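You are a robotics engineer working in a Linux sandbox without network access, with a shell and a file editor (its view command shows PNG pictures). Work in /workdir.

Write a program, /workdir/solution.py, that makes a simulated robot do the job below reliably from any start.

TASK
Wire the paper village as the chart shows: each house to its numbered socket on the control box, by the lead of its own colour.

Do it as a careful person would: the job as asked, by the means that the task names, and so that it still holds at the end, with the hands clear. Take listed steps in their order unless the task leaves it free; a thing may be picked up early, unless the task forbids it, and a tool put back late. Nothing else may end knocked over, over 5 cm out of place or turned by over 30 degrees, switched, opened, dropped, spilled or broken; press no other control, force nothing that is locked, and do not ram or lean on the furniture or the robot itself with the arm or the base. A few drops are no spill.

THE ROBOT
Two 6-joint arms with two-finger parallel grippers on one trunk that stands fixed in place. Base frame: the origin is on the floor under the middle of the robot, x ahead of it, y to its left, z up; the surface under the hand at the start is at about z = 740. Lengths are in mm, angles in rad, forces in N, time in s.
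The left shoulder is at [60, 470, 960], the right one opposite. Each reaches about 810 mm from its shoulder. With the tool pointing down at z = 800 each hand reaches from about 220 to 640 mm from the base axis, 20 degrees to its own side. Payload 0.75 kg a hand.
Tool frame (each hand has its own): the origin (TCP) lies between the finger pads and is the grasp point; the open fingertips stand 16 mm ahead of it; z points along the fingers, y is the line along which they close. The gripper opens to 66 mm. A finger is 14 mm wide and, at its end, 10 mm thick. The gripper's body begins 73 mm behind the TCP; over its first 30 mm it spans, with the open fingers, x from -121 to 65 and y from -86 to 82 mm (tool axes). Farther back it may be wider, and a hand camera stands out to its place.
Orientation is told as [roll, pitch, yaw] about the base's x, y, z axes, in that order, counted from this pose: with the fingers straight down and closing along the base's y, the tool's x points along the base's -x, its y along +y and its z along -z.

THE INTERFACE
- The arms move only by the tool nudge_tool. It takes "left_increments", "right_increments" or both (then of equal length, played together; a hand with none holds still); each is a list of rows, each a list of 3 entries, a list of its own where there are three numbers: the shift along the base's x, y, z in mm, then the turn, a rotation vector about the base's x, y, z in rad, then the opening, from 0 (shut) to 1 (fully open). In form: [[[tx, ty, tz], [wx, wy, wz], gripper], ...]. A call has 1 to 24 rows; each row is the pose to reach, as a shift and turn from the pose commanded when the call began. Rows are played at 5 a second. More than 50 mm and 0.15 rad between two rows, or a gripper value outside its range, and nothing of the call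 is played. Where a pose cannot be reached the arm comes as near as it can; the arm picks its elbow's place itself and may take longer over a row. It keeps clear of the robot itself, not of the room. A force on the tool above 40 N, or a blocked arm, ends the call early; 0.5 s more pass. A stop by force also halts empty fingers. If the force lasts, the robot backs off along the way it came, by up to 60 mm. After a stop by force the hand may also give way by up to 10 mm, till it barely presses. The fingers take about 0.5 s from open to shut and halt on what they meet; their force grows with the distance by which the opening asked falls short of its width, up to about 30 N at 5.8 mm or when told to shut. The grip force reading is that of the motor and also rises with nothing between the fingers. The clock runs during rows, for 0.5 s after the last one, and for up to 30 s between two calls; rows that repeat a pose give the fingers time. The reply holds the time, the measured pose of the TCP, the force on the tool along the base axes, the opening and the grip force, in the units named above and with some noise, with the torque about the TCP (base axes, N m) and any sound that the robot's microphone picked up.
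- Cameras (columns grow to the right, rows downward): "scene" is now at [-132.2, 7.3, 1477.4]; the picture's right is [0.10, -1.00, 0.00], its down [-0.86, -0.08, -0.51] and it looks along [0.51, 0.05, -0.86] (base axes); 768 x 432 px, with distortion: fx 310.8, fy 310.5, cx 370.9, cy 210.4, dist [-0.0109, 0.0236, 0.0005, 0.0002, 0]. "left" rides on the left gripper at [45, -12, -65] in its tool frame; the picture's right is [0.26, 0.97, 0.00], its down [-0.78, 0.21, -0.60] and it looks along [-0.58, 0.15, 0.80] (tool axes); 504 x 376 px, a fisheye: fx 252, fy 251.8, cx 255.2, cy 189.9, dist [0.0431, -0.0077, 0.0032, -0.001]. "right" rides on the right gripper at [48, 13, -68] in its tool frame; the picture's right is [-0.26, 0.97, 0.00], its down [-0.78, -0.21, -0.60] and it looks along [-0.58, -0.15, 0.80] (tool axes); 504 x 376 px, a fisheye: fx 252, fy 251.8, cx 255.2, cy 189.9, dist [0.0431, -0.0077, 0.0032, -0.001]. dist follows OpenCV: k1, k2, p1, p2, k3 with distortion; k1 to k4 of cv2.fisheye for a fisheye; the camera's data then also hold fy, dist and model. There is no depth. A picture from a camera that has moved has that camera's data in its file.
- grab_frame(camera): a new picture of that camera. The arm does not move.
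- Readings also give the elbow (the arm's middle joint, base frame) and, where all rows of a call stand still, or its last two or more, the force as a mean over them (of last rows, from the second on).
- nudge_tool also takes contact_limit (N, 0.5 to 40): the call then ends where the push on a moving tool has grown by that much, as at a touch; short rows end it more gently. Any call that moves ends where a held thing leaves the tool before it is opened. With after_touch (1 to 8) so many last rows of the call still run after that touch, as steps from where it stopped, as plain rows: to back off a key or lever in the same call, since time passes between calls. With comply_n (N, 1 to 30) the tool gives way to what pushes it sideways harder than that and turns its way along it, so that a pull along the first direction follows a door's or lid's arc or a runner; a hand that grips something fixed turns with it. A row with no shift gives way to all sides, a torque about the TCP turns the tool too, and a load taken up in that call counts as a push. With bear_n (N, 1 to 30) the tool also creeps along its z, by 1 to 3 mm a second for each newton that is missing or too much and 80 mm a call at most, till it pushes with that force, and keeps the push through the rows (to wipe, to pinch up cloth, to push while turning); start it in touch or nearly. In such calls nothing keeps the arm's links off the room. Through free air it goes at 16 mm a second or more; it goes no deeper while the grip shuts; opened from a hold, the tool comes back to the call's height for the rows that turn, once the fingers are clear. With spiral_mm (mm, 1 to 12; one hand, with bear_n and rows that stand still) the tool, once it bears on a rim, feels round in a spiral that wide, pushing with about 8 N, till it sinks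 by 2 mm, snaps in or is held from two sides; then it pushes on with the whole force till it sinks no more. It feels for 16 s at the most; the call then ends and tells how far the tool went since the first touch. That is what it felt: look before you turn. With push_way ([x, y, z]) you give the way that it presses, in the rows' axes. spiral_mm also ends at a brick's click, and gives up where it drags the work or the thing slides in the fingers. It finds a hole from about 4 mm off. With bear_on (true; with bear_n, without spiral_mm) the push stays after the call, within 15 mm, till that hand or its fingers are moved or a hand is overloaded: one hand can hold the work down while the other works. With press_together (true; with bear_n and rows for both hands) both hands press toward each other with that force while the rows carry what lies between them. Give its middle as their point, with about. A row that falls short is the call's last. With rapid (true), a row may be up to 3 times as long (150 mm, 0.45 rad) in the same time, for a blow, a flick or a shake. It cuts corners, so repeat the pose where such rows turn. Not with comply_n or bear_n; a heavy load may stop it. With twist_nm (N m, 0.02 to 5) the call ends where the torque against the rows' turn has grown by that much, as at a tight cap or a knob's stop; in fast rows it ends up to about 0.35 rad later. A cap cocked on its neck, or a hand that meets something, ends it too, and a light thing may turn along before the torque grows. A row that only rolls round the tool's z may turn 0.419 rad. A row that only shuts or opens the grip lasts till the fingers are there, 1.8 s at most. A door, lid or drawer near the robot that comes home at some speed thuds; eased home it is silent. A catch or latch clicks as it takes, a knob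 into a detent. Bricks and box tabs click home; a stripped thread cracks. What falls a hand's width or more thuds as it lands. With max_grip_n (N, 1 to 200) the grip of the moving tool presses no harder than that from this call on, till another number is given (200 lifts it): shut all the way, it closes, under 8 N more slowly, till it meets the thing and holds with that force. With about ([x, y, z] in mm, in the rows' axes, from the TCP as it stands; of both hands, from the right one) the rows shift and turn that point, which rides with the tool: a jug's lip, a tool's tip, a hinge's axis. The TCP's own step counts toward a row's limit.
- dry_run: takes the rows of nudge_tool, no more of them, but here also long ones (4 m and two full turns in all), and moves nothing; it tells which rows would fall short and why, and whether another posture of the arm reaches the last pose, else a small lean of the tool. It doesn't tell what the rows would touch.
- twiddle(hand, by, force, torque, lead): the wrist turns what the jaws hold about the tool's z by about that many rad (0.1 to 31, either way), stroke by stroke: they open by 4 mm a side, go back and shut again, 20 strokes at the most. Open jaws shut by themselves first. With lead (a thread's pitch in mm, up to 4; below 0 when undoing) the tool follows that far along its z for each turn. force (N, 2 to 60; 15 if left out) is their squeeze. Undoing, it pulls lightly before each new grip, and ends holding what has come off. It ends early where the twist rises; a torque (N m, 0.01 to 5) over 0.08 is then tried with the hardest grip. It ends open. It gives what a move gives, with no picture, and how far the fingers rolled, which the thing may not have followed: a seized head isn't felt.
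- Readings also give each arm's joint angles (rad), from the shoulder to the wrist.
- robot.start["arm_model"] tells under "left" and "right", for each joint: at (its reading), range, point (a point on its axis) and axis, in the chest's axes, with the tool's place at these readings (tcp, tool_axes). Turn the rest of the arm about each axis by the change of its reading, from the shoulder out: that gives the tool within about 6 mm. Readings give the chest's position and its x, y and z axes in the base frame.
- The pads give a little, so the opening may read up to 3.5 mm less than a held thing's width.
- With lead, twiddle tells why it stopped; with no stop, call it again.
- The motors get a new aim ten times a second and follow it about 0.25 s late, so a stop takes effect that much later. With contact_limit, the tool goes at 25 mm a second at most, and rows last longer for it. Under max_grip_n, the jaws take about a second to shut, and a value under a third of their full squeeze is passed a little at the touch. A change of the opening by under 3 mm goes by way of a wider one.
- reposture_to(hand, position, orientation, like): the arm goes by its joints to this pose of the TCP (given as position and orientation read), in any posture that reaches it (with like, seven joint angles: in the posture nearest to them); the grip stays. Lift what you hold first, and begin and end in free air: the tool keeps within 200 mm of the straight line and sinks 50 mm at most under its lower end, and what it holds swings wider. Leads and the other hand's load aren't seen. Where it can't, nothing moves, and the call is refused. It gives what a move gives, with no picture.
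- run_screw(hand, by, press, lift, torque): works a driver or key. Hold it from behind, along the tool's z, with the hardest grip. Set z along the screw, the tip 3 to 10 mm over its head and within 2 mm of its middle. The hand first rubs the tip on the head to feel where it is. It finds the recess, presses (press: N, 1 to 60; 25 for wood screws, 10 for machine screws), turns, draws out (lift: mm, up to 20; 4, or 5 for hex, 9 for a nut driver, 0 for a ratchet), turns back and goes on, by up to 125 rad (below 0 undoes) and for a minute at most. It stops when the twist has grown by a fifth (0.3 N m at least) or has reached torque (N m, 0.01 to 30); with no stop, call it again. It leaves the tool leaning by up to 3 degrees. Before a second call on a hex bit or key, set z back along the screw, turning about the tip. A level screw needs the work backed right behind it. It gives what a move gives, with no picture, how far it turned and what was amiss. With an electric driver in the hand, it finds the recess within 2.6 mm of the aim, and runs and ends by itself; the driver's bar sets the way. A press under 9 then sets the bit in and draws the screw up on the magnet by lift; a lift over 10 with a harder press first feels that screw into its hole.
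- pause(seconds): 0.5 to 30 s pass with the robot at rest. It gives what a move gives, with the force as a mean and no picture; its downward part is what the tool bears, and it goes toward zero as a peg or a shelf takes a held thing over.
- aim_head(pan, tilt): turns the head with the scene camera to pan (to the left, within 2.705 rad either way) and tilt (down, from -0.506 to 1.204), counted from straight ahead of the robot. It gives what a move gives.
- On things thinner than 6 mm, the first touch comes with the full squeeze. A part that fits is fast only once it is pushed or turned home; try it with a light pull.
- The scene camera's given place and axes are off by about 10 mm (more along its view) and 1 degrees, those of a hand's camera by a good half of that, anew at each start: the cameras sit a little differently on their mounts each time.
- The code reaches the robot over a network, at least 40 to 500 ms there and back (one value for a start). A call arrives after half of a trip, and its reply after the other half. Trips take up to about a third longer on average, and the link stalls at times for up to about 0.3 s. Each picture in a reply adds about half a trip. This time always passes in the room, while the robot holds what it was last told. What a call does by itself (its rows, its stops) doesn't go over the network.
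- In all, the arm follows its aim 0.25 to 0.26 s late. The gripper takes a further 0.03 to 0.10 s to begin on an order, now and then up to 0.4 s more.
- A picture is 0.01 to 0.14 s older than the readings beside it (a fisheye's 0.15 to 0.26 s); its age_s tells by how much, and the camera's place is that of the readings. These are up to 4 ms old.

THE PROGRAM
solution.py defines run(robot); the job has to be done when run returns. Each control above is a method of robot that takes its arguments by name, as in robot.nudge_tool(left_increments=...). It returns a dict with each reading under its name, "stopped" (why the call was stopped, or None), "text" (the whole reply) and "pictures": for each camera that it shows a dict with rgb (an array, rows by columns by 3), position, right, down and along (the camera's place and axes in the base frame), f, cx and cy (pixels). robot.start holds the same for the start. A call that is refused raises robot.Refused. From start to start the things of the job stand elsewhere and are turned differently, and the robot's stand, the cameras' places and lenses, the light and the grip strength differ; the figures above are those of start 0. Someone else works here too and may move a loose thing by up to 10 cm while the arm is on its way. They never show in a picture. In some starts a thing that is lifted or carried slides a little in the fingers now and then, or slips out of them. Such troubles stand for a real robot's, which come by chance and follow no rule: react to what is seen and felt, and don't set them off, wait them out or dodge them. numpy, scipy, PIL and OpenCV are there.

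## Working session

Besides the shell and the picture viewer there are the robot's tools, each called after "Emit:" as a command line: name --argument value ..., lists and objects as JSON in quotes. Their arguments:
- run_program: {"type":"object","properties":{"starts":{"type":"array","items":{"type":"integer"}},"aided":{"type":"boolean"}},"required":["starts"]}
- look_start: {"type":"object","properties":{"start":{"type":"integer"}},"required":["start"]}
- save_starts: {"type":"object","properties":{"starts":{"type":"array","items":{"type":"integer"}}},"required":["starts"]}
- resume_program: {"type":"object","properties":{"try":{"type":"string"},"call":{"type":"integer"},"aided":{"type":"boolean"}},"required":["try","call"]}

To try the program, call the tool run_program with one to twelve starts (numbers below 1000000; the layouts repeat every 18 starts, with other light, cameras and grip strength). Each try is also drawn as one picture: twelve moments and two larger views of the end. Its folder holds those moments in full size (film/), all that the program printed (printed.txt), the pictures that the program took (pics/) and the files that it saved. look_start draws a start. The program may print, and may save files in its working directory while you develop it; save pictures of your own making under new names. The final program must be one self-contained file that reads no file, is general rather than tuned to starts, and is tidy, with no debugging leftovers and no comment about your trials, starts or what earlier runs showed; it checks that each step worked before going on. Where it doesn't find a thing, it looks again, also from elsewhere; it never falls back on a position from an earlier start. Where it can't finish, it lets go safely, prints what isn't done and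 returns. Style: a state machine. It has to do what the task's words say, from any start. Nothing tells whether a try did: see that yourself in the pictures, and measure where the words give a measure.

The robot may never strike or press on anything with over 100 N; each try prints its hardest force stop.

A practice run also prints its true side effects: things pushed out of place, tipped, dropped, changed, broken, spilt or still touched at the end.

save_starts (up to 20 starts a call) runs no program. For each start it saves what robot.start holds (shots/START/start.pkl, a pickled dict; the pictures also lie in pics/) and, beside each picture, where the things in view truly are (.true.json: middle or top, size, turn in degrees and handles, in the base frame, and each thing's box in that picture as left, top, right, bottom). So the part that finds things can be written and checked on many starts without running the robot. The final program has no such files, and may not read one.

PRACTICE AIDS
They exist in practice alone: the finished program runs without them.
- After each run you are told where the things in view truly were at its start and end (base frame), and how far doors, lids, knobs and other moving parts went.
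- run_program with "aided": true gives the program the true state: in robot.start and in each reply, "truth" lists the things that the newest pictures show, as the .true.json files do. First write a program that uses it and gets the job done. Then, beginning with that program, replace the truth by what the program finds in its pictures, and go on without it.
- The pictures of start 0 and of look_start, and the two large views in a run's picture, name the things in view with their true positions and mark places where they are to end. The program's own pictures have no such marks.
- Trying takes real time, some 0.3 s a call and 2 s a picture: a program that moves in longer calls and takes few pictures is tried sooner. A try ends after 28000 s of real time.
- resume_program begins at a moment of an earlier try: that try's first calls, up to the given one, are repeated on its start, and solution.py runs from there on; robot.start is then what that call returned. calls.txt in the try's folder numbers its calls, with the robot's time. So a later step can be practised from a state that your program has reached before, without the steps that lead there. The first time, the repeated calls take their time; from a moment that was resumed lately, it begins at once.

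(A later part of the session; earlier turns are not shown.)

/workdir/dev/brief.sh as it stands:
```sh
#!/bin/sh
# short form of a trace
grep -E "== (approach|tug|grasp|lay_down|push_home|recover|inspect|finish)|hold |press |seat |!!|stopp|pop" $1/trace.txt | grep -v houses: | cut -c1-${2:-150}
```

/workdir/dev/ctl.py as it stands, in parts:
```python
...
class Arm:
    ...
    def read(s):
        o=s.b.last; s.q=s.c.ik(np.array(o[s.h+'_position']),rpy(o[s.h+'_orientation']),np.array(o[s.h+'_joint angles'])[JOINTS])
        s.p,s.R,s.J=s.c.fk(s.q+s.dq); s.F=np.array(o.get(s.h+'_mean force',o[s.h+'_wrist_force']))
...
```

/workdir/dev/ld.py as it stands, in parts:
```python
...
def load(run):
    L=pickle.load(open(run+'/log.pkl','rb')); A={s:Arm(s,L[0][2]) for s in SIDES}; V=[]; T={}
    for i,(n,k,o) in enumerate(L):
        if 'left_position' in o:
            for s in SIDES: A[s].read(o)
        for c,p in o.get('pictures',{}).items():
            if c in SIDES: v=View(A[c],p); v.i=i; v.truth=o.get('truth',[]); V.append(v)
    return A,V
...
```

```bash
cd /workdir/dev; cat parts/p5*.py
```

```text
# ---------------------------------------------------------------- colours and plugs

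# hue and its tolerance in degrees, the chroma that counts in full, and the range of saturation
COLOURS = {"red": (3, 16, 100, 0.3, 1.2), "yellow": (49, 20, 110, 0.3, 1.2), "green": (130, 35, 55, 0.1, 1.2),
           "blue": (217, 25, 90, 0.2, 1.2), "pink": (-27, 24, 45, 0.0, 0.55)}
PLUG_RADIUS = 6.0
PLUG_HALF = 12.0
PIN = 10.0
BEHIND_CENTRE = 3.0
LEAD_LENGTH = 490.0
LYING_Z = TABLE_Z + 6.5


def tints_of(rgb):
    """For each lead's colour, how fully each pixel has it."""
    hue, saturation, value = cv2.split(cv2.cvtColor(np.float32(rgb), cv2.COLOR_RGB2HSV))
    tints = {}
    for name, (middle, tolerance, full, low, high) in COLOURS.items():
        weight = np.exp(-(((hue - middle + 180) % 360 - 180) / tolerance) ** 4)
        weight *= np.clip(np.minimum(saturation - low, high - saturation) / 0.12, 0, 1)
        tints[name] = np.tanh(1.3 * weight * saturation * value / full)
    return tints


def glare_of(rgb):
    """The tints of the light colours where strong light washes them out. They hold on the dark table alone."""
    red, green, blue = cv2.split(rgb)
    return {"pink": np.clip(np.min([red - 225, green - 165, blue - green + 18], axis=0) / 15, 0, 1),
            "yellow": np.clip(np.min([red - 205, green - 190, green - blue - 25], axis=0) / 20, 0, 1)}


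def white_of(views, village):
    """The colour that the white plinths have in these pictures."""
    around = grid([0], [-9, 9], [-6, 0, 6])
    seen = [[np.median(sample(channel, view.pixels(from_village(village, HOLES[hole] + around))))
             for channel in cv2.split(view.rgb)] for view in views for hole in view.holes]
    white = np.median(unit(np.array(seen)), axis=0)
    return white / white.mean()


def climb(score, start, step):
    """The values near the start that give the highest score, and that score."""
    values, step = np.array(start, float), np.array(step, float)
    moves = grid(*[[0, -1, 1]] * len(values))
    for _ in range(5):
        for _ in range(8):
            scores = score(values + moves * step)
            values = values + moves[scores.argmax()] * step
            if scores.argmax() == 0:
                break
        step = step / 2
    return values, scores.max()


def plug_likeness(view, tint, centres, axes):
    """How well the picture shows a plug of this tint at each centre, with its pin along the axis: 1 at best."""
    centres, axes = centres[:, None], axes[:, None]
    sight = unit(view.place - centres)
    facing = (sight * axes).sum(-1, keepdims=True)
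    across = unit(np.cross(axes, sight))
    toward, ahead = np.cross(across, axes), np.cross(sight, across)
    points, normals = [], []
    for side in (-across, across):
        along = np.linspace(-9, 9, 5)[:, None]
        points.append(along * axes + PLUG_RADIUS * side)
        normals.append(np.repeat(side, len(along), axis=1))
    for end, angles in ((1, [30, 50, 70, 90, 110, 130, 150]), (-1, [25, 42, 138, 155])):
        cos, sin = np.cos(np.radians(angles))[:, None], np.sin(np.radians(angles))[:, None]
        points.append(end * PLUG_HALF * axes + PLUG_RADIUS * (cos * across - end * np.sign(facing) * sin * toward))
        normals.append(unit(np.abs(facing) * cos * across + end * sin * ahead))
    points, normals = centres + np.concatenate(points, 1), np.concatenate(normals, 1)

    def at(places):
        return sample(tint, view.pixels(places))

    edges = [at(points - width * normals) - at(points + width * normals) for width in (0.6, 1.5, 3.5)]
    tail = at(centres - np.array([[16], [20], [24]]) * axes)
    return 0.85 * np.mean(edges, axis=(0, 2)) + 0.15 * tail.mean(1)


class Plug:
    """A loose plug, taken to lie on the table until a second sighting tells its height."""

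    def __init__(self, view, colour, tint, near):
        def score(values):
            centres = np.column_stack([values[:, :2], np.full(len(values), LYING_Z)])
            return plug_likeness(view, tint, centres, heading(values[:, 2]))

        guesses = grid(near[0] + np.arange(-8, 9, 4), near[1] + np.arange(-8, 9, 4), np.arange(16) * np.pi / 8)
        values, self.likeness = climb(score, guesses[score(guesses).argmax()], [2, 2, 0.2])
        self.colour = colour
        self.centre = np.r_[values[:2], LYING_Z]
        self.yaw = wrap(values[2])
        self.distance = np.linalg.norm(view.place - self.centre)
        self.sight = unit(view.place - self.centre)

    def off_sight(self, points):
        """The distance of these points from the line along which the plug was seen."""
        return np.linalg.norm(np.cross(points - self.centre, self.sight), axis=-1)

    def meet(self, other):
        """Raise the plug to where the lines of both sightings meet, if they do. Returns whether they do."""
        heights = np.arange(36.0)
        points = self.centre + np.outer(heights + LYING_Z - self.centre[2], self.sight / self.sight[2])
        misses = other.off_sight(points)
        best = (misses + 0.15 * heights).argmin()
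        if misses[best] < 5 and heights[best] > 4:
            self.centre = points[best]
        return misses[best] < 5


def along_sight(eye, points, z):
    """Where the lines from the eye through these points have the height z."""
    return eye + (points - eye) * ((z - eye[2]) / (points[..., 2] - eye[2]))[..., None]


def plain_stretches(points):
    """Of the points of a lead's outline on the table, the middles and headings of the plain stretches of cable."""
    found = []
    for point in points[::6]:
        near = points[np.linalg.norm(points - point, axis=1) < 13, :2]
        if len(near) > 11:
            spread, ways = np.linalg.eigh(np.cov(near.T))
            if spread[0] < 6 and spread[1] > 35:
                found.append([*near.mean(0), LYING_Z, np.arctan2(ways[1, 1], ways[0, 1])])
    found = np.reshape(found, (-1, 4))
    return found[:, :3], found[:, 3]


def lengths_along(points, ends):
    """The length of cable from each end to each of its points. Gaps between the points count for more."""
    nodes = np.vstack([ends, points])
    steps = cdist(nodes, nodes) + 0.01
    return dijkstra(steps * np.clip(steps / 25, 1, 3.5), indices=range(len(ends)))[:, len(ends):]


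class Table:
    """The strip of table before the village as some pictures show it: the leads on it and their loose plugs."""

    CELL = 1.5
    CORNER = np.array([-TABLE_DEPTH - 18, -620.0, LYING_Z - TABLE_Z])
    SHAPE = (191, 672)
    HEIGHTS = np.arange(-4.0, 70.0, 2.0)

    def __init__(self, village, seated, colours):
        self.village, self.colours = village, colours
        self.seats = from_village(village, np.vstack([HOLES[sorted(seated)] - [back, 0, 0] for back in (12, 26)]))
        cells = grid(*map(np.arange, self.SHAPE), [0]).reshape(*self.SHAPE, 3)
        self.places = from_village(village, self.CORNER + self.CELL * cells)
        self.leads = {colour: {} for colour in COLOURS}
        self.sightings = []

    def cells_of(self, points):
        return (to_village(self.village, points) - self.CORNER)[..., :2] / self.CELL

    def add(self, view):
        pixels = view.pixels(self.places).astype(np.float32)
        glare = glare_of(view.rgb)
        for colour in COLOURS:
            tint = np.maximum(view.tints[colour], glare.get(colour, 0))
            lead = self.leads[colour][view] = cv2.remap(tint, pixels, None, cv2.INTER_LINEAR) > 0.45
            thickness = cv2.distanceTransform(lead.astype(np.uint8), cv2.DIST_L2, 0) * self.CELL
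            for _ in range(5 if colour in self.colours else 0):
                cell = np.unravel_index(thickness.argmax(), self.SHAPE)
                if thickness[cell] < 4.4:
                    break
                thickness[np.linalg.norm(self.places - self.places[cell], axis=-1) < 16] = 0
                plug = Plug(view, colour, tint, self.places[cell])
                if (plug.likeness > 0.45 and (self.cells_of(plug.centre) < self.SHAPE).all()
                        and view.shows(plug.centre) and (plug.off_sight(self.seats) > 11).all()):
                    self.sightings.append(plug)

    def plugs(self, colour):
        """The loose plugs of this colour, each by its best sighting, the surest first."""
        plugs = []
        for plug in sorted(self.sightings, key=lambda plug: plug.distance / 2000 - plug.likeness):
            if plug.colour == colour and not any(np.linalg.norm(other.centre - plug.centre) < 20 or other.meet(plug)
                                                 for other in plugs):
                plugs.append(plug)
        return plugs

    def distance_to(self, lead, points):
        distances = np.minimum(cv2.distanceTransform((~lead).astype(np.uint8), cv2.DIST_L2, 3), 100)
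        return sample(distances, self.cells_of(points)[..., ::-1]) * self.CELL

    def room_at(self, colour, points):
        """The distance from these points to the nearest lead of another colour."""
        others = [lead for name in COLOURS if name != colour for lead in self.leads[name].values()]
        return self.distance_to(np.any(others, axis=0), points)

    def cable(self, colour, views=None):
        """Points along this lead's cable, its heading at each, and the doubt left in each.

        A point is taken to lie on the table unless the other pictures clearly agree on a greater height.
        The red lead's blurred edge looks pink and is left out.
        """
        leads, found = self.leads[colour], []
        for view in views or leads:
            fringe = ndimage.binary_dilation(self.leads["red"][view], iterations=2) & (colour == "pink")
            flat, yaws = plain_stretches(self.places[leads[view] & ~fringe])
            points = along_sight(view.place, flat[:, None], LYING_Z + self.HEIGHTS)
            misses = [self.distance_to(lead, along_sight(other.place, points, LYING_Z))
                      for other, lead in leads.items() if other is not view]
            agreement = np.clip(1 - np.array(misses) / 6, 0, 1).sum(0)
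            best = np.arange(len(points)), (agreement - np.abs(self.HEIGHTS) / 100 - (self.HEIGHTS > 8)).argmax(1)
            found.append(np.column_stack([points[best], yaws, np.maximum(1.5 - agreement[best], 0)]))
        found = np.vstack(found)
        found[found[:, 2] <= LYING_Z + 8, 2] = LYING_Z
        found = found[found[:, 4].argsort()]
        found = found[np.unique(found[:, :3] // 6, axis=0, return_index=True)[1]]
        return found[:, :3], found[:, 3], found[:, 4]

    def far_end(self, colour, known):
        """Where to suspect an unseen plug: under where its cable runs off the table, else far from the known ends."""
        points = self.cable(colour)[0]
        if not len(points):
            return []
        depths = -to_village(self.village, points)[:, 0]
        if depths.max() > TABLE_DEPTH - 12:
            return [points[depths.argmax()] - 55 * UP]
        return [points[lengths_along(points, known if len(known) else points[:1]).min(0).argmax()]]


class Hold:
    """How a plug lies in the fingers: its centre in the tool frame and the fingers' lean toward its pin."""

    def __init__(self, lean):
        self.lean = lean
        self.offsets, self.likeness = np.array([BEHIND_CENTRE, 0.0, 0.0, 0.0]), 0.0
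        self.centre = self.place(self.offsets)[0]

    def place(self, offsets):
        """The plug's centre and axis if it lies so far along, aside and up, and is tilted by so much."""
        along, aside, up, tilt = offsets.T[..., None]
        axes = np.cos(self.lean + tilt) * [-1, 0, 0] + np.sin(self.lean + tilt) * UP
        return GRASP + along * axes + aside * LEFT + up * np.cross(axes, LEFT), axes

    def measure(self, view, colour):
        tcp, tool = view.arm.chain.forward(view.joints + view.arm.errors[:6])

        def score(offsets):
            centres, axes = self.place(offsets)
            likeness = plug_likeness(view, view.tints[colour], tcp + centres @ tool.T, axes @ tool.T)
            oddness = (((offsets[:, :3] - [3, 0, -2]) / [10, 1, 2.5]) ** 2).sum(1)
            return likeness - 0.005 * oddness - 0.01 * np.log1p((offsets[:, 3] / 0.05) ** 2)

        guesses = grid(np.arange(-14, 17, 2), [0], [-6, -3, 0, 3, 6], np.radians(np.arange(-32, 33, 8)))
        self.offsets, self.likeness = climb(score, guesses[score(guesses).argmax()], [1, 0.5, 1, 0.06])
        self.centre = self.place(self.offsets)[0]
        self.lean += self.offsets[3]

    def is_sound(self):
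        along, _, up, _ = self.offsets
        return self.likeness > 0.35 and -4.5 < along < 11 and up > -6


def slip_at(view, village, hole):
    """By how many mm the village's foot under this hole shows farther ahead than it is expected; 0 where hidden."""
    slips = np.arange(-6.0, 6.1, 0.25)
    foot = from_village(village, grid(slips, HOLE_Y[hole] + np.arange(-40, 41, 4), [0]))
    light = np.log(sample(view.rgb.min(2), view.pixels(foot)) + 20).reshape(len(slips), -1)
    rises = np.median(light[6:] - light[:-6], axis=1)
    return slips[3 + rises.argmax()] if rises.max() > 0.15 else 0.0


def gap_of(views, village, hole, colour):
    """By how many mm a plug of this colour stands out from its seat in the hole; None if none shows there."""
    gaps = np.arange(-4.0, PIN, 0.25)
    votes = np.zeros(len(gaps))
    for view in views:
        if view.shows(from_village(village, HOLES[hole] - [PLUG_HALF, 0, 0])):
            tried = HOLES[hole] + grid(slip_at(view, village, hole) - PLUG_HALF - gaps, [-1, 0, 1], [0])
            likeness = plug_likeness(view, view.tints[colour], from_village(village, tried),
                                     heading(np.full(len(tried), village[3])))
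            votes += np.maximum(likeness.reshape(len(gaps), -1).max(1) - 0.38, 0)
    return gaps[votes.argmax()] if votes.any() else None
```

```bash
cd /workdir/runs; ../dev/brief.sh 024_start44 150 | head -220
```

```text
30 t68 == tug right pink [ 429.3 -110.7  746.5] yaw 270 -> [260.9 -50.7] stance [5. 0.] cost 2.4 cpu 39
46 t110 == approach right blue hole 7 [ 424.4 -381.2  746.5] yaw -86 L0.63 stance [15. 20.] cost 42.5 cpu 52
50 t124 == grasp right blue hole 7 [ 425.5 -380.5  746.5] yaw -86 L0.74 stance [15. 20.] cost 11.6 cpu 53
55 t132    r 5 [ 419.4 -379.   762.   -85.9   15.2   19.7] e [0. 0. 0. 0. 0. 0.] F [-2.4 -1.2  3.3] w 0.0 stopped in row 3 (right hand): the held thin
55 t132 !! hindered: stopped in row 3 (right hand): the held thing left the tool; the commanded pose is now the measured one
55 t132 == recover  cpu 53
57 t135 == inspect  cpu 53
78 t175 == tug right blue [ 408.4 -150.9  746.5] yaw 287 -> [260.9 -30.9] stance [5. 0.] cost 5.2 cpu 75
89 t206 == approach left pink hole 4 [418.1 314.6 746.5] yaw 89 L0.60 stance [ 20. -20.] cost 51.5 cpu 81
92 t217 == grasp left pink hole 4 [417.6 314.  746.5] yaw 91 L0.80 stance [ 20. -20.] cost 6.7 cpu 81
98 t225    hold [ 1.9 -0.4 -5.7  2.8] lean 23 L0.77 holes [] (398,315,790|90) (291,-168,750|93)
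102 t234    hold [ 0.8 -0.4 -4.6  0.4] lean 23 L0.76 holes [4, 6] (433,-39,770|92) (296,-165,750|90)
105 t239    press 3 gap 8.2 (0, 0)
106 t242    press 12.0 gap 6.1 (0, 0)
107 t244    l 10 [452.  -38.1 774.9   0.   23.3  -4.7] e [0. 0. 0. 0. 0. 0.] F [-2.6  3.8  0.5] w 11.5 stopped in row 6 (left hand): the arm was block
107 t244 !! push ended early: stopped in row 6 (left hand): the arm was blocked; the commanded pose is now the measured one
107 t244    press 20.0 gap 5.9 (0, 0)
110 t247    hold [ 1.5 -0.6 -6.   2.1] lean 25 L0.73 holes [4, 6, 7] (435,-40,773|88) (296,-165,750|90)
110 t247 !! pink lead: plug didn't go in
110 t247 == lay_down  cpu 83
120 t270 == approach left pink hole 4 [418.6 -43.3 746.5] yaw -46 L0.61 stance [25.  0.] cost 24.7 cpu 95
123 t282 == grasp left pink hole 4 [417.8 -43.9 746.5] yaw -45 L0.81 stance [25.  0.] cost 0.0 cpu 96
129 t290    hold [ 1.1 -0.3  0.7 -0.6] lean 24 L0.69 holes [] (415,-40,787|89) (297,-165,750|89)
132 t296    hold [ 0.4 -0.6  1.2  0.4] lean 25 L0.69 holes [0, 4, 6] (432,-39,773|90) (294,-166,750|90)
135 t302    press 3 gap 6.7 (0, 0)
136 t304    press 12.0 gap 0.1 (0, 0)
139 t308    seat 4 pink gap 1.0 (457,-40,773|92) (297,-165,750|89)
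142 t312 == approach right pink hole 9 [ 295.5 -163.1  746.5] yaw -69 L0.65 stance [20.  0.] cost 38.3 cpu 99
145 t321 == grasp right pink hole 9 [ 298.6 -167.8  746.5] yaw -68 L0.80 stance [20.  0.] cost 0.4 cpu 100
151 t329    hold [0.8 0.1 3.  0. ] lean 20 L0.75 holes [] (457,-40,773|92) (296,-163,794|89)
154 t336    hold [ 1.1  0.1  2.3 -0.6] lean 19 L0.74 holes [9] (457,-40,774|92) (429,-420,772|89)
157 t342    press 3 gap 3.9 (0, 0)
158 t345    press 12.0 gap -2.3 (0, 0)
161 t348    seat 9 pink gap 0.5 (457,-40,774|92) (458,-420,774|88)
164 t352 == approach left blue hole 6 [406.  212.1 746.5] yaw 53 L0.59 stance [25.  0.] cost 35.1 cpu 105
167 t364 == grasp left blue hole 6 [406.6 211.6 746.5] yaw 51 L0.82 stance [25.  0.] cost 4.3 cpu 106
173 t372    hold [ 4.1  0.2 -1.1 -0.2] lean 25 L0.60 holes [] (405,207,794|89) (341,-216,750|89)
176 t379    hold [ 2.8 -0.2 -0.6  0.2] lean 25 L0.64 holes [6, 7, 8] (431,-112,770|89) (341,-216,750|89)
179 t384    press 3 gap 5.6 (0, 0)
180 t387    press 12.0 gap -0.6 (0, 0)
183 t391    seat 6 blue gap 1.0 (458,-112,774|90) (341,-217,750|91)
186 t396 == approach right blue hole 7 [ 342.3 -214.   746.5] yaw -24 L0.58 stance [25.  0.] cost 26.3 cpu 110
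189 t403 == grasp right blue hole 7 [ 342.1 -215.3  752.5] yaw -28 L0.74 stance [25.  0.] cost 0.0 cpu 111
195 t411    hold [  6.3   0.4   1.2 -10.8] lean 14 L0.63 holes [] (458,-112,774|90) (345,-217,801|111)
197 t417 !! FAULT mid blue
204 t426 == approach right blue hole 7 [ 400.4 -212.6  746.5] yaw 24 L0.63 stance [20.  0.] cost 5.4 cpu 114
207 t434 == grasp right blue hole 7 [ 401.9 -214.2  746.5] yaw 23 L0.82 stance [20.  0.] cost 0.2 cpu 115
212 t441    hold [ 2.   0.2 -0.6 -0.2] lean 20 L0.68 holes [] (458,-112,774|90) (399,-216,793|90)
215 t445    hold [ 2.1  0.3 -0.8  0.4] lean 20 L0.75 holes [7] (458,-112,774|90) (430,-200,770|90)
218 t450    press 3 gap 7.7 (0, 0)
219 t452    r 10 [ 448.4 -197.   775.1   -0.9   19.7    0.3] e [0. 0. 0. 0. 0. 0.] F [-5.2 -3.   4.7] w 11.7 stopped in row 5 (right hand): the force 
219 t452 !! push ended early: stopped in row 5 (right hand): the force on the tool passed its limit at 40 N (the readings are from after the stop); th
219 t452    press 12.0 gap 8.5 (0, 0)
222 t455    hold [ 1.6  0.4 -0.5  0. ] lean 20 L0.77 holes [7] (458,-112,774|90) (429,-201,771|90)
225 t460    press 3 gap 9.1 (0, 0)
226 t462    r 10 [ 448.2 -197.9  774.2   -0.7   20.     0.3] e [0. 0. 0. 0. 0. 0.] F [-5.3 -2.3  3.4] w 11.7 stopped in row 6 (right hand): the force 
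226 t462 !! push ended early: stopped in row 6 (right hand): the force on the tool passed its limit at 40 N (the readings are from after the stop); th
226 t462    press 12.0 gap 9.1 (0, 0)
229 t464    hold [ 1.9  0.2 -0.8 -0.2] lean 20 L0.77 holes [7] (458,-112,774|90) (430,-199,771|90)
232 t470    press 3 gap 7.3 (1.5, 1)
233 t472    r 10 [ 448.6 -193.7  776.4   -0.7   19.5    0.5] e [0. 0. 0. 0. 0. 0.] F [-4.8 -3.4  4.4] w 11.7 stopped in row 7 (right hand): the force 
233 t472 !! push ended early: stopped in row 7 (right hand): the force on the tool passed its limit at 40 N (the readings are from after the stop); th
233 t472    press 12.0 gap 8.4 (1.5, 1)
236 t475    hold [ 1.9  0.2 -0.8  0. ] lean 20 L0.74 holes [7] (458,-112,774|90) (431,-200,773|90)
239 t480    press 3 gap 7.1 (-1.5, 1)
240 t483    press 12.0 gap 7.6 (-1.5, 1)
243 t486    hold [ 2.4  0.  -1.4  0.6] lean 21 L0.76 holes [7] (458,-112,774|90) (429,-200,771|88)
246 t491    press 3 gap 6.6 (0, -1.5)
247 t493    r 10 [ 450.1 -198.6  775.4   -0.2   20.2   -0.1] e [0. 0. 0. 0. 0. 0.] F [-7.  -4.7  5. ] w 11.7 stopped in row 8 (right hand): the force 
247 t493 !! push ended early: stopped in row 8 (right hand): the force on the tool passed its limit at 40 N (the readings are from after the stop); th
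247 t493    press 12.0 gap 6.4 (0, -1.5)
248 t495    r 10 [ 449.2 -198.8  776.1   -0.4   19.7   -0.2] e [0. 0. 0. 0. 0. 0.] F [-6.6 -4.2  3.2] w 11.7 stopped in row 6 (right hand): the force 
248 t495 !! push ended early: stopped in row 6 (right hand): the force on the tool passed its limit at 40 N (the readings are from after the stop); th
248 t495    press 20.0 gap 7.3 (0, -1.5)
251 t498    hold [ 2.4  0.  -1.2  0.4] lean 21 L0.79 holes [7] (458,-112,774|90) (429,-199,772|88)
254 t503    press 3 gap 6.6 (0, 2.5)
255 t506    press 12.0 gap 3.6 (0, 2.5)
256 t509    press 20.0 gap 2.6 (0, 2.5)
257 t511 !! blue lead: plug didn't go in
257 t511 == lay_down  cpu 120
267 t526 == approach right blue hole 7 [ 397.  -199.   746.5] yaw 4 L0.60 stance [25.  0.] cost 5.3 cpu 124
270 t534 == grasp right blue hole 7 [ 398.9 -200.3  746.5] yaw 3 L0.77 stance [25.  0.] cost 0.0 cpu 125
275 t541    hold [ 3.4  0.2 -0.9  0.4] lean 25 L0.66 holes [] (458,-112,774|90) (396,-201,791|88)
278 t545    hold [ 3.6  0.3 -0.8  1.1] lean 27 L0.74 holes [5, 7] (458,-112,774|90) (430,-199,770|88)
281 t550    press 3 gap 6.5 (0, 0)
282 t552    press 12.0 gap -1.4 (0, 0)
285 t556    seat 7 blue gap 1.0 (458,-112,774|90) (458,-200,774|90)
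288 t559 == approach left yellow hole 1 [334.9 204.9 746.5] yaw 91 L0.69 stance [25.  0.] cost 35.9 cpu 128
291 t570 == grasp left yellow hole 1 [335.2 205.5 746.5] yaw 91 L0.87 stance [25.  0.] cost 0.0 cpu 129
296 t577    hold [ 1.2  0.1 -1.2  0. ] lean 25 L0.70 holes [] (336,201,791|90) (349,-320,747|90)
299 t584    hold [ 1.1  0.  -0.9  0.4] lean 25 L0.68 holes [1, 3] (430,121,771|90) (347,-303,747|90)
302 t589    press 3 gap 6.2 (0, 0)
303 t592    press 12.0 gap -1.8 (0, 0)
306 t595    seat 1 yellow gap 1.0 (458,120,774|90) (347,-303,747|90)
309 t599 == approach right yellow hole 2 [ 347.1 -303.6  746.5] yaw -84 L0.60 stance [25.  0.] cost 40.7 cpu 132
313 t609 == grasp right yellow hole 2 [ 347.9 -303.9  746.5] yaw -85 L0.64 stance [25.  0.] cost 0.0 cpu 133
318 t617    hold [ 1.4 -0.   0.2  0.4] lean 25 L0.48 holes [] (458,120,774|90) (346,-305,793|91)
319 t622    r 20 [482.5  -8.8 830.    0.   25.3   0. ] e [ -1.7  -2.2 -12.5   0.1  -2.   -0.4] F [-0.9 -0.3  2.4] w 11.4 heard: pop
320 t624 !! FAULT top yellow
321 t625 == inspect  cpu 133
330 t636 == push_home right blue hole 7 gap 8.2 cpu 136
336 t650    press 12.0 gap 8.7 (0.0, 0.0)
337 t652    r 6 [ 424.  -198.9  774.     0.2   25.     0. ] e [-0.2  0.4  4.2 -0.1  1.2  0.7] F [ 4.9  2.8 -3.5] w 11.9 heard: pop
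339 t653    hold [17.1  0.   1.1 16.2] lean 41 L0.60 holes [] (458,-112,774|90) (442,-202,769|73)
339 t653 !! blue lead: plug didn't go in
339 t653 == lay_down  cpu 137
343 t663 == inspect  cpu 138
364 t692 == tug left pink [435.8 -41.1 772.5] yaw 2 -> [380.5 -41.1] stance [  5. -10.] cost 392.0 cpu 149
373 t710    l 11 [428.9 -27.6 773.8   2.8   3.2  -7.4] e [0. 0. 0. 0. 0. 0.] F [-5.2  7.2 -2. ] w 2.5 stopped in row 5 (left hand): the force on the t
373 t710 !! hindered: stopped in row 5 (left hand): the force on the tool passed its limit at 40 N (the readings are from after the stop); the command
373 t710 == recover  cpu 150
375 t712 == inspect  cpu 150
384 t722 == push_home left pink hole 4 gap 3.5 cpu 153
391 t738    press 12.0 gap 3.4 (0.0, 0.0)
392 t740    l 10 [451.8 -38.3 770.    0.2  24.8   0.6] e [0. 0. 0. 0. 0. 0.] F [-5.3  7.5 -0.4] w 11.9 stopped in row 6 (left hand): the arm was block
392 t740 !! push ended early: stopped in row 6 (left hand): the arm was blocked; the commanded pose is now the measured one
392 t740    press 20.0 gap 3.7 (0.0, 0.0)
395 t744    seat 4 pink gap 1.5 (457,-41,773|94) (413,-310,747|90)
407 t763 == tug left pink [426.8 -44.  776.5] yaw 11 -> [380.5 -44. ] stance [  5. -10.] cost 545.5 cpu 162
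429 t800 == inspect  cpu 169
438 t810 == push_home left pink hole 4 gap 3.0 cpu 171
444 t825    press 12.0 gap -0.4 (0.0, 0.0)
445 t827    l 10 [455.8 -38.5 772.    0.4  25.    0.4] e [0. 0. 0. 0. 0. 0.] F [ 3.7 -8.6  4.2] w 11.6 stopped in row 6 (left hand): the arm was block
445 t827 !! push ended early: stopped in row 6 (left hand): the arm was blocked; the commanded pose is now the measured one
445 t827    press 20.0 gap -0.4 (0.0, 0.0)
448 t830    seat 4 pink gap 1.25 (458,-40,773|92) (412,-311,747|90)
460 t848 == approach right blue hole 7 [ 388.6 -192.1  746.5] yaw -2 L0.68 stance [25.  0.] cost 5.8 cpu 180
463 t857 == grasp right blue hole 7 [ 389.9 -192.8  746.5] yaw -1 L0.79 stance [25.  0.] cost 0.0 cpu 181
468 t864    hold [ 3.2 -0.2 -1.5  1.3] lean 26 L0.68 holes [] (458,-112,774|91) (387,-193,793|84)
471 t868    hold [ 3.4 -0.2 -1.4  0.4] lean 27 L0.69 holes [5, 7, 9] (458,-112,774|91) (429,-199,773|85)
474 t873    press 3 gap 4.4 (0, 0)
475 t876    press 12.0 gap -0.2 (0, 0)
476 t878    press 20.0 gap -2.0 (0, 0)
479 t881    seat 7 blue gap 5.5 (458,-112,774|91) (455,-200,772|95)
479 t881 !! blue lead: plug not seen in its seat
479 t881 == inspect  cpu 183
488 t891 == push_home right blue hole 7 gap 4.8 cpu 185
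493 t904    press 12.0 gap 5.1 (0.0, 0.0)
494 t907    press 20.0 gap 3.1 (0.0, 0.0)
497 t910    seat 7 blue gap 5.25 (458,-112,774|91) (456,-200,772|96)
497 t910 !! blue lead: plug not seen in its seat
497 t910 == inspect  cpu 186
506 t920 == push_home right blue hole 7 gap 4.5 cpu 188
512 t934    press 12.0 gap 3.6 (0.0, 0.0)
513 t937    press 20.0 gap 2.3 (0.0, 0.0)
516 t940    seat 7 blue gap 5.0 (458,-112,774|91) (456,-200,772|96)
516 t940 !! blue lead: plug not seen in its seat
516 t940 == inspect  cpu 189
525 t950 == push_home right blue hole 7 gap 4.8 cpu 191
532 t965    press 12.0 gap 2.9 (0.0, 0.0)
533 t968    press 20.0 gap 2.5 (0.0, 0.0)
536 t971    seat 7 blue gap 5.0 (458,-112,774|91) (456,-200,772|95)
536 t971 !! blue lead: plug not seen in its seat
536 t971 == inspect  cpu 192
545 t980 == push_home right blue hole 7 gap 4.5 cpu 194
551 t995    press 12.0 gap 4.6 (0.0, 0.0)
552 t998    press 20.0 gap 3.0 (0.0, 0.0)
555 t1001    seat 7 blue gap 5.25 (458,-112,774|91) (456,-200,772|95)
555 t1001 !! blue lead: plug not seen in its seat
555 t1001 == inspect  cpu 195
576 t1032 == tug left pink [422.4 -43.9 776.5] yaw 13 -> [380.7 -43.9] stance [  5. -10.] cost 640.6 cpu 208
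599 t1076 == inspect  cpu 216
608 t1087 == push_home left pink hole 4 gap 2.8 cpu 219
617 t1106    press 12.0 gap 0.0 (0.0, 0.0)
618 t1108    l 10 [455.6 -38.2 774.8   0.5  25.1  -0. ] e [0. 0. 0. 0. 0. 0.] F [-5.6  9.7 -1.2] w 11.7 stopped in row 6 (left hand): the arm was bloc
618 t1108 !! push ended early: stopped in row 6 (left hand): the arm was blocked; the commanded pose is now the measured one
618 t1108    press 20.0 gap 0.2 (0.0, 0.0)
621 t1112    seat 4 pink gap 1.0 (458,-40,773|92) (413,-310,748|83)
633 t1130 == approach right blue hole 7 [ 460.8 -185.5  746.5] yaw 4 L0.62 stance [ 35. -10.] cost 4.7 cpu 229
636 t1140 !! blue lead: no plug where it can be picked up
648 t1160 == inspect  cpu 237
669 t1190 == approach right blue hole 7 [ 461.3 -184.5  746.5] yaw 4 L0.62 stance [ 35. -10.] cost 4.7 cpu 248
672 t1200 !! blue lead: no plug where it can be picked up
684 t1219 == inspect  cpu 256
705 t1247 == tug right blue [ 373.7 -182.6  746.5] yaw 323 -> [260.9 -62.6] stance [5. 0.] cost 2.3 cpu 266
712 t1268    r 18 [258.5 -60.8 773.6 -36.6   5.    0. ] e [ 2.3  2.2 -2.4  0.3  0.2  0.2] F [1.3 1.2 2.2] w 2.1 heard: pop
713 t1269 == inspect  cpu 267
734 t1298 == tug left pink [413.7 -42.1 770.5] yaw 17 -> [380.7 -42.1] stance [  5. -10.] cost 605.7 cpu 278
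743 t1318    l 10 [376.3 -38.1 775.8  16.7   5.  -10. ] e [-6.  -1.5 -0.8 -0.2  0.   0.6] F [-4.1  7.4  1.9] w 2.4 heard: pop
744 t1321 == inspect  cpu 279
753 t1331 == push_home right blue hole 6 gap 5.5 cpu 282
761 t1348    press 12.0 gap 2.6 (0.0, 0.0)
762 t1351    press 20.0 gap 1.6 (0.0, 0.0)
765 t1354    seat 6 blue gap 1.25 (458,-112,774|90) (327,-125,747|90)
777 t1372 == approach right blue hole 7 [ 328.5 -123.7  746.5] yaw -4 L0.67 stance [25.  0.] cost 10.9 cpu 290
780 t1380 == grasp right blue hole 7 [ 329.5 -123.4  746.5] yaw -4 L0.79 stance [25.  0.] cost 0.0 cpu 291
785 t1388    hold [ 1.8  0.2 -1.1 -0.2] lean 25 L0.71 holes [] (458,-112,774|90) (327,-124,790|90)
788 t1393    hold [ 2.   0.2 -1.5 -0.4] lean 24 L0.72 holes [5, 7] (458,-112,774|90) (428,-199,771|90)
791 t1398    press 3 gap 5.5 (0, 0)
792 t1401    press 12.0 gap -1.4 (0, 0)
795 t1403    seat 7 blue gap 0.5 (458,-112,774|90) (458,-200,774|90)
807 t1418 == inspect  cpu 295
816 t1428 == push_home right blue hole 6 gap 5.0 cpu 298
823 t1445    press 12.0 gap 4.6 (0.0, 0.0)
824 t1448    press 20.0 gap 1.8 (0.0, 0.0)
827 t1451    seat 6 blue gap 1.0 (458,-112,774|90) (458,-200,774|90)
839 t1466 == tug right yellow [357.2 -89.5 746.5] yaw 356 -> [ 260.7 -149.5] stance [5. 0.] cost 1.9 cpu 303
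850 t1487 == approach right yellow hole 2 [ 340.1 -158.   746.5] yaw -28 L0.67 stance [25.  0.] cost 33.0 cpu 305
853 t1495 == grasp right yellow hole 2 [ 341.  -159.3  746.5] yaw -28 L0.86 stance [25.  0.] cost 0.0 cpu 306
858 t1502    hold [ 3.9  0.2 -1.2  0.6] lean 26 L0.77 holes [] (456,119,774|89) (339,-161,793|90)
859 t1506    r 16 [420.6  32.8 795.2   0.2  25.6   0. ] e [-6.   3.1 -8.6  0.9 -1.3 -0.4] F [0.  1.9 2. ] w 11.5 heard: pop
861 t1508    hold [ 2.8  0.3 -0.6  0. ] lean 26 L0.74 holes [2] (456,119,774|89) (433,34,769|91)
864 t1513    press 3 gap 7.2 (0, 0)
865 t1516    press 12.0 gap 0.5 (0, 0)
868 t1519    seat 2 yellow gap 0.25 (456,119,774|89) (457,31,774|89)
868 t1519 == inspect  cpu 308
877 t1530 == push_home right blue hole 6 gap 8.5 cpu 310
885 t1547    press 12.0 gap 5.8 (0.0, 0.0)
886 t1550    press 20.0 gap 2.1 (0.0, 0.0)
889 t1553    seat 6 blue gap 3.5 (458,-112,774|90) (450,-98,749|75)
901 t1569 == tug left blue [300.6  -9.2 746.5] yaw 359 -> [300.5  -9.2] stance [5. 0.] cost 33.9 cpu 315
923 t1604 == tug right blue [436.7 -45.5 746.5] yaw 287 -> [ 380.4 -105.5] stance [ 5. 10.] cost 22.4 cpu 322
934 t1630 == approach right blue hole 7 [ 383.  -123.1  746.5] yaw -109 L0.59 stance [20.  0.] cost 8.2 cpu 325
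938 t1641 == grasp right blue hole 7 [ 381.8 -126.9  746.5] yaw -103 L0.58 stance [20.  0.] cost 0.2 cpu 326
943 t1648    hold [-0.8 -0.3  4.2 24.8] lean 45 L0.50 holes [] (458,-112,774|91) (380,-125,792|65)
947 t1658    hold [ 1.8 -0.1  4.   0. ] lean 45 L0.62 holes [5, 7, 9] (458,-112,774|91) (431,-200,771|90)
950 t1663    press 3 gap 3.8 (0, 0)
951 t1666    press 12.0 gap -2.9 (0, 0)
954 t1669    seat 7 blue gap 2.0 (458,-112,774|91) (458,-200,774|90)
966 t1691 == approach left pink hole 4 [356.9 -70.2 746.5] yaw -73 L0.72 stance [25.  0.] cost 16.5 cpu 340
```

```bash
cd /workdir/dev; python t31.py 024_start44 215 222 236 251 278 479 ; cat t31.py
```

```text
from ld import *
import sys
run=sys.argv[1]; ids=list(map(int,sys.argv[2:]))
A,get,L,S=views(run)
ids=[i for i in ids if L[i][0]=='grab_frame']
sheet([label(get(i).rgb.astype(np.uint8),i) for i in ids],3,'v/h.png')
```

View /workdir/dev/v/h.png

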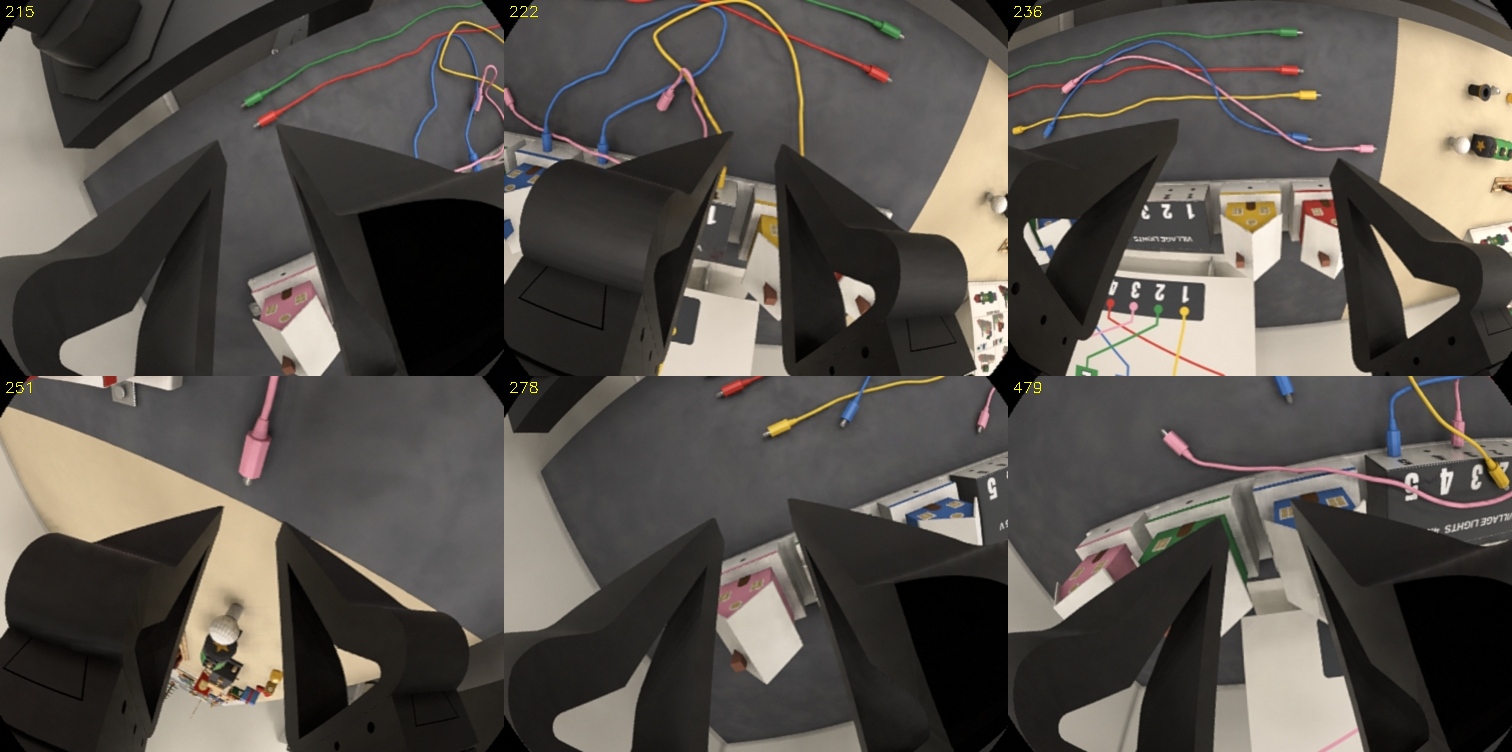

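```bash
cd /workdir/dev; cat ld.py; ls ../runs/024_start44/pics | wc -l; ls ../runs/024_start44/pics | head -20;  ls ../runs/024_start44/pics | tail; ls ../runs/024_start44; python - <<'E'
import pickle
L=pickle.load(open('/workdir/runs/024_start44/log.pkl','rb'))
print(len(L), sum(l[0]=='grab_frame' for l in L))
E
```

```text
import pickle,sys,glob,time
for f in sorted(glob.glob('/workdir/dev/parts/p*.py')): exec(compile(open(f).read(),f,'exec'))
from lib import sheet,label
np.set_printoptions(suppress=True,precision=1,linewidth=200)
def load(run):
    L=pickle.load(open(run+'/log.pkl','rb')); A={s:Arm(s,L[0][2]) for s in SIDES}; V=[]; T={}
    for i,(n,k,o) in enumerate(L):
        if 'left_position' in o:
            for s in SIDES: A[s].read(o)
        for c,p in o.get('pictures',{}).items():
            if c in SIDES: v=View(A[c],p); v.i=i; v.truth=o.get('truth',[]); V.append(v)
    return A,V
RUNS=[f'/workdir/runs/014_start{s}' for s in range(9)]+[f'/workdir/runs/015_start{s}' if s!=15 else '/workdir/runs/013_start15' for s in range(9,18)]
def views(run):
    """arms, views (with .i, placed by the corrections of that time) and snaps of a traced run"""
    run='/workdir/runs/'+run
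    L=pickle.load(open(run+'/log.pkl','rb')); S=pickle.load(open(run+'/snaps.pkl','rb')); A={s:Arm(s,L[0][2]) for s in SIDES}
    F=dict(zip([i for i,l in enumerate(L) if l[0]=='grab_frame'],[f for f in sorted(glob.glob(run+'/pics/*.png')) if '/000_' not in f]))
    def get(i,side=None):
        n,k,o=L[i]; side=side or k['camera']; p=dict(o['pictures'][side]); p['rgb']=cv2.imread(F[i] if i else run+'/pics/000_%s.png'%side)[:,:,::-1]
        sn=[s for s in S if s[0]>=i] or S[-1:]; sn=sn[0]
        for a,e,w in zip(A.values(),sn[3],sn[4]): a.errors,a.white=e,w
        v=View(A[side],p); v.i=i; v.truth=o.get('truth',[]); v.village=sn[2]; v.seated=sn[5]; return v
    return A,get,L,S
826
000_left.json
000_left.png
000_right.json
000_right.png
000_scene.json
000_scene.png
002_left.json
002_left.png
003_right.json
003_right.png
006_left.json
006_left.png
007_right.json
007_right.png
010_left.json
010_left.png
011_right.json
011_right.png
014_left.json
014_left.png
984_right.json
984_right.png
987_right.json
987_right.png
994_left.json
994_left.png
995_right.json
995_right.png
999_right.json
999_right.png
calls.txt
film
film.png
log.pkl
pics
printed.txt
snaps.pkl
solution.py
trace.txt
1039 410
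```

```bash
cd /workdir/dev; python - <<'E'
s=open('ld.py').read()
s=s.replace("[f for f in sorted(glob.glob(run+'/pics/*.png')) if '/000_' not in f]","[f for f in sorted(glob.glob(run+'/pics/*.png'),key=lambda f:int(f.split('/')[-1].split('_')[0])) if '/000_' not in f]")
open('ld.py','w').write(s)
E
python t31.py 024_start44 110 215 222 236 251 278 479 497 516; ls ../runs/024_start44/pics/*.png | wc -l
```

```text
413
```

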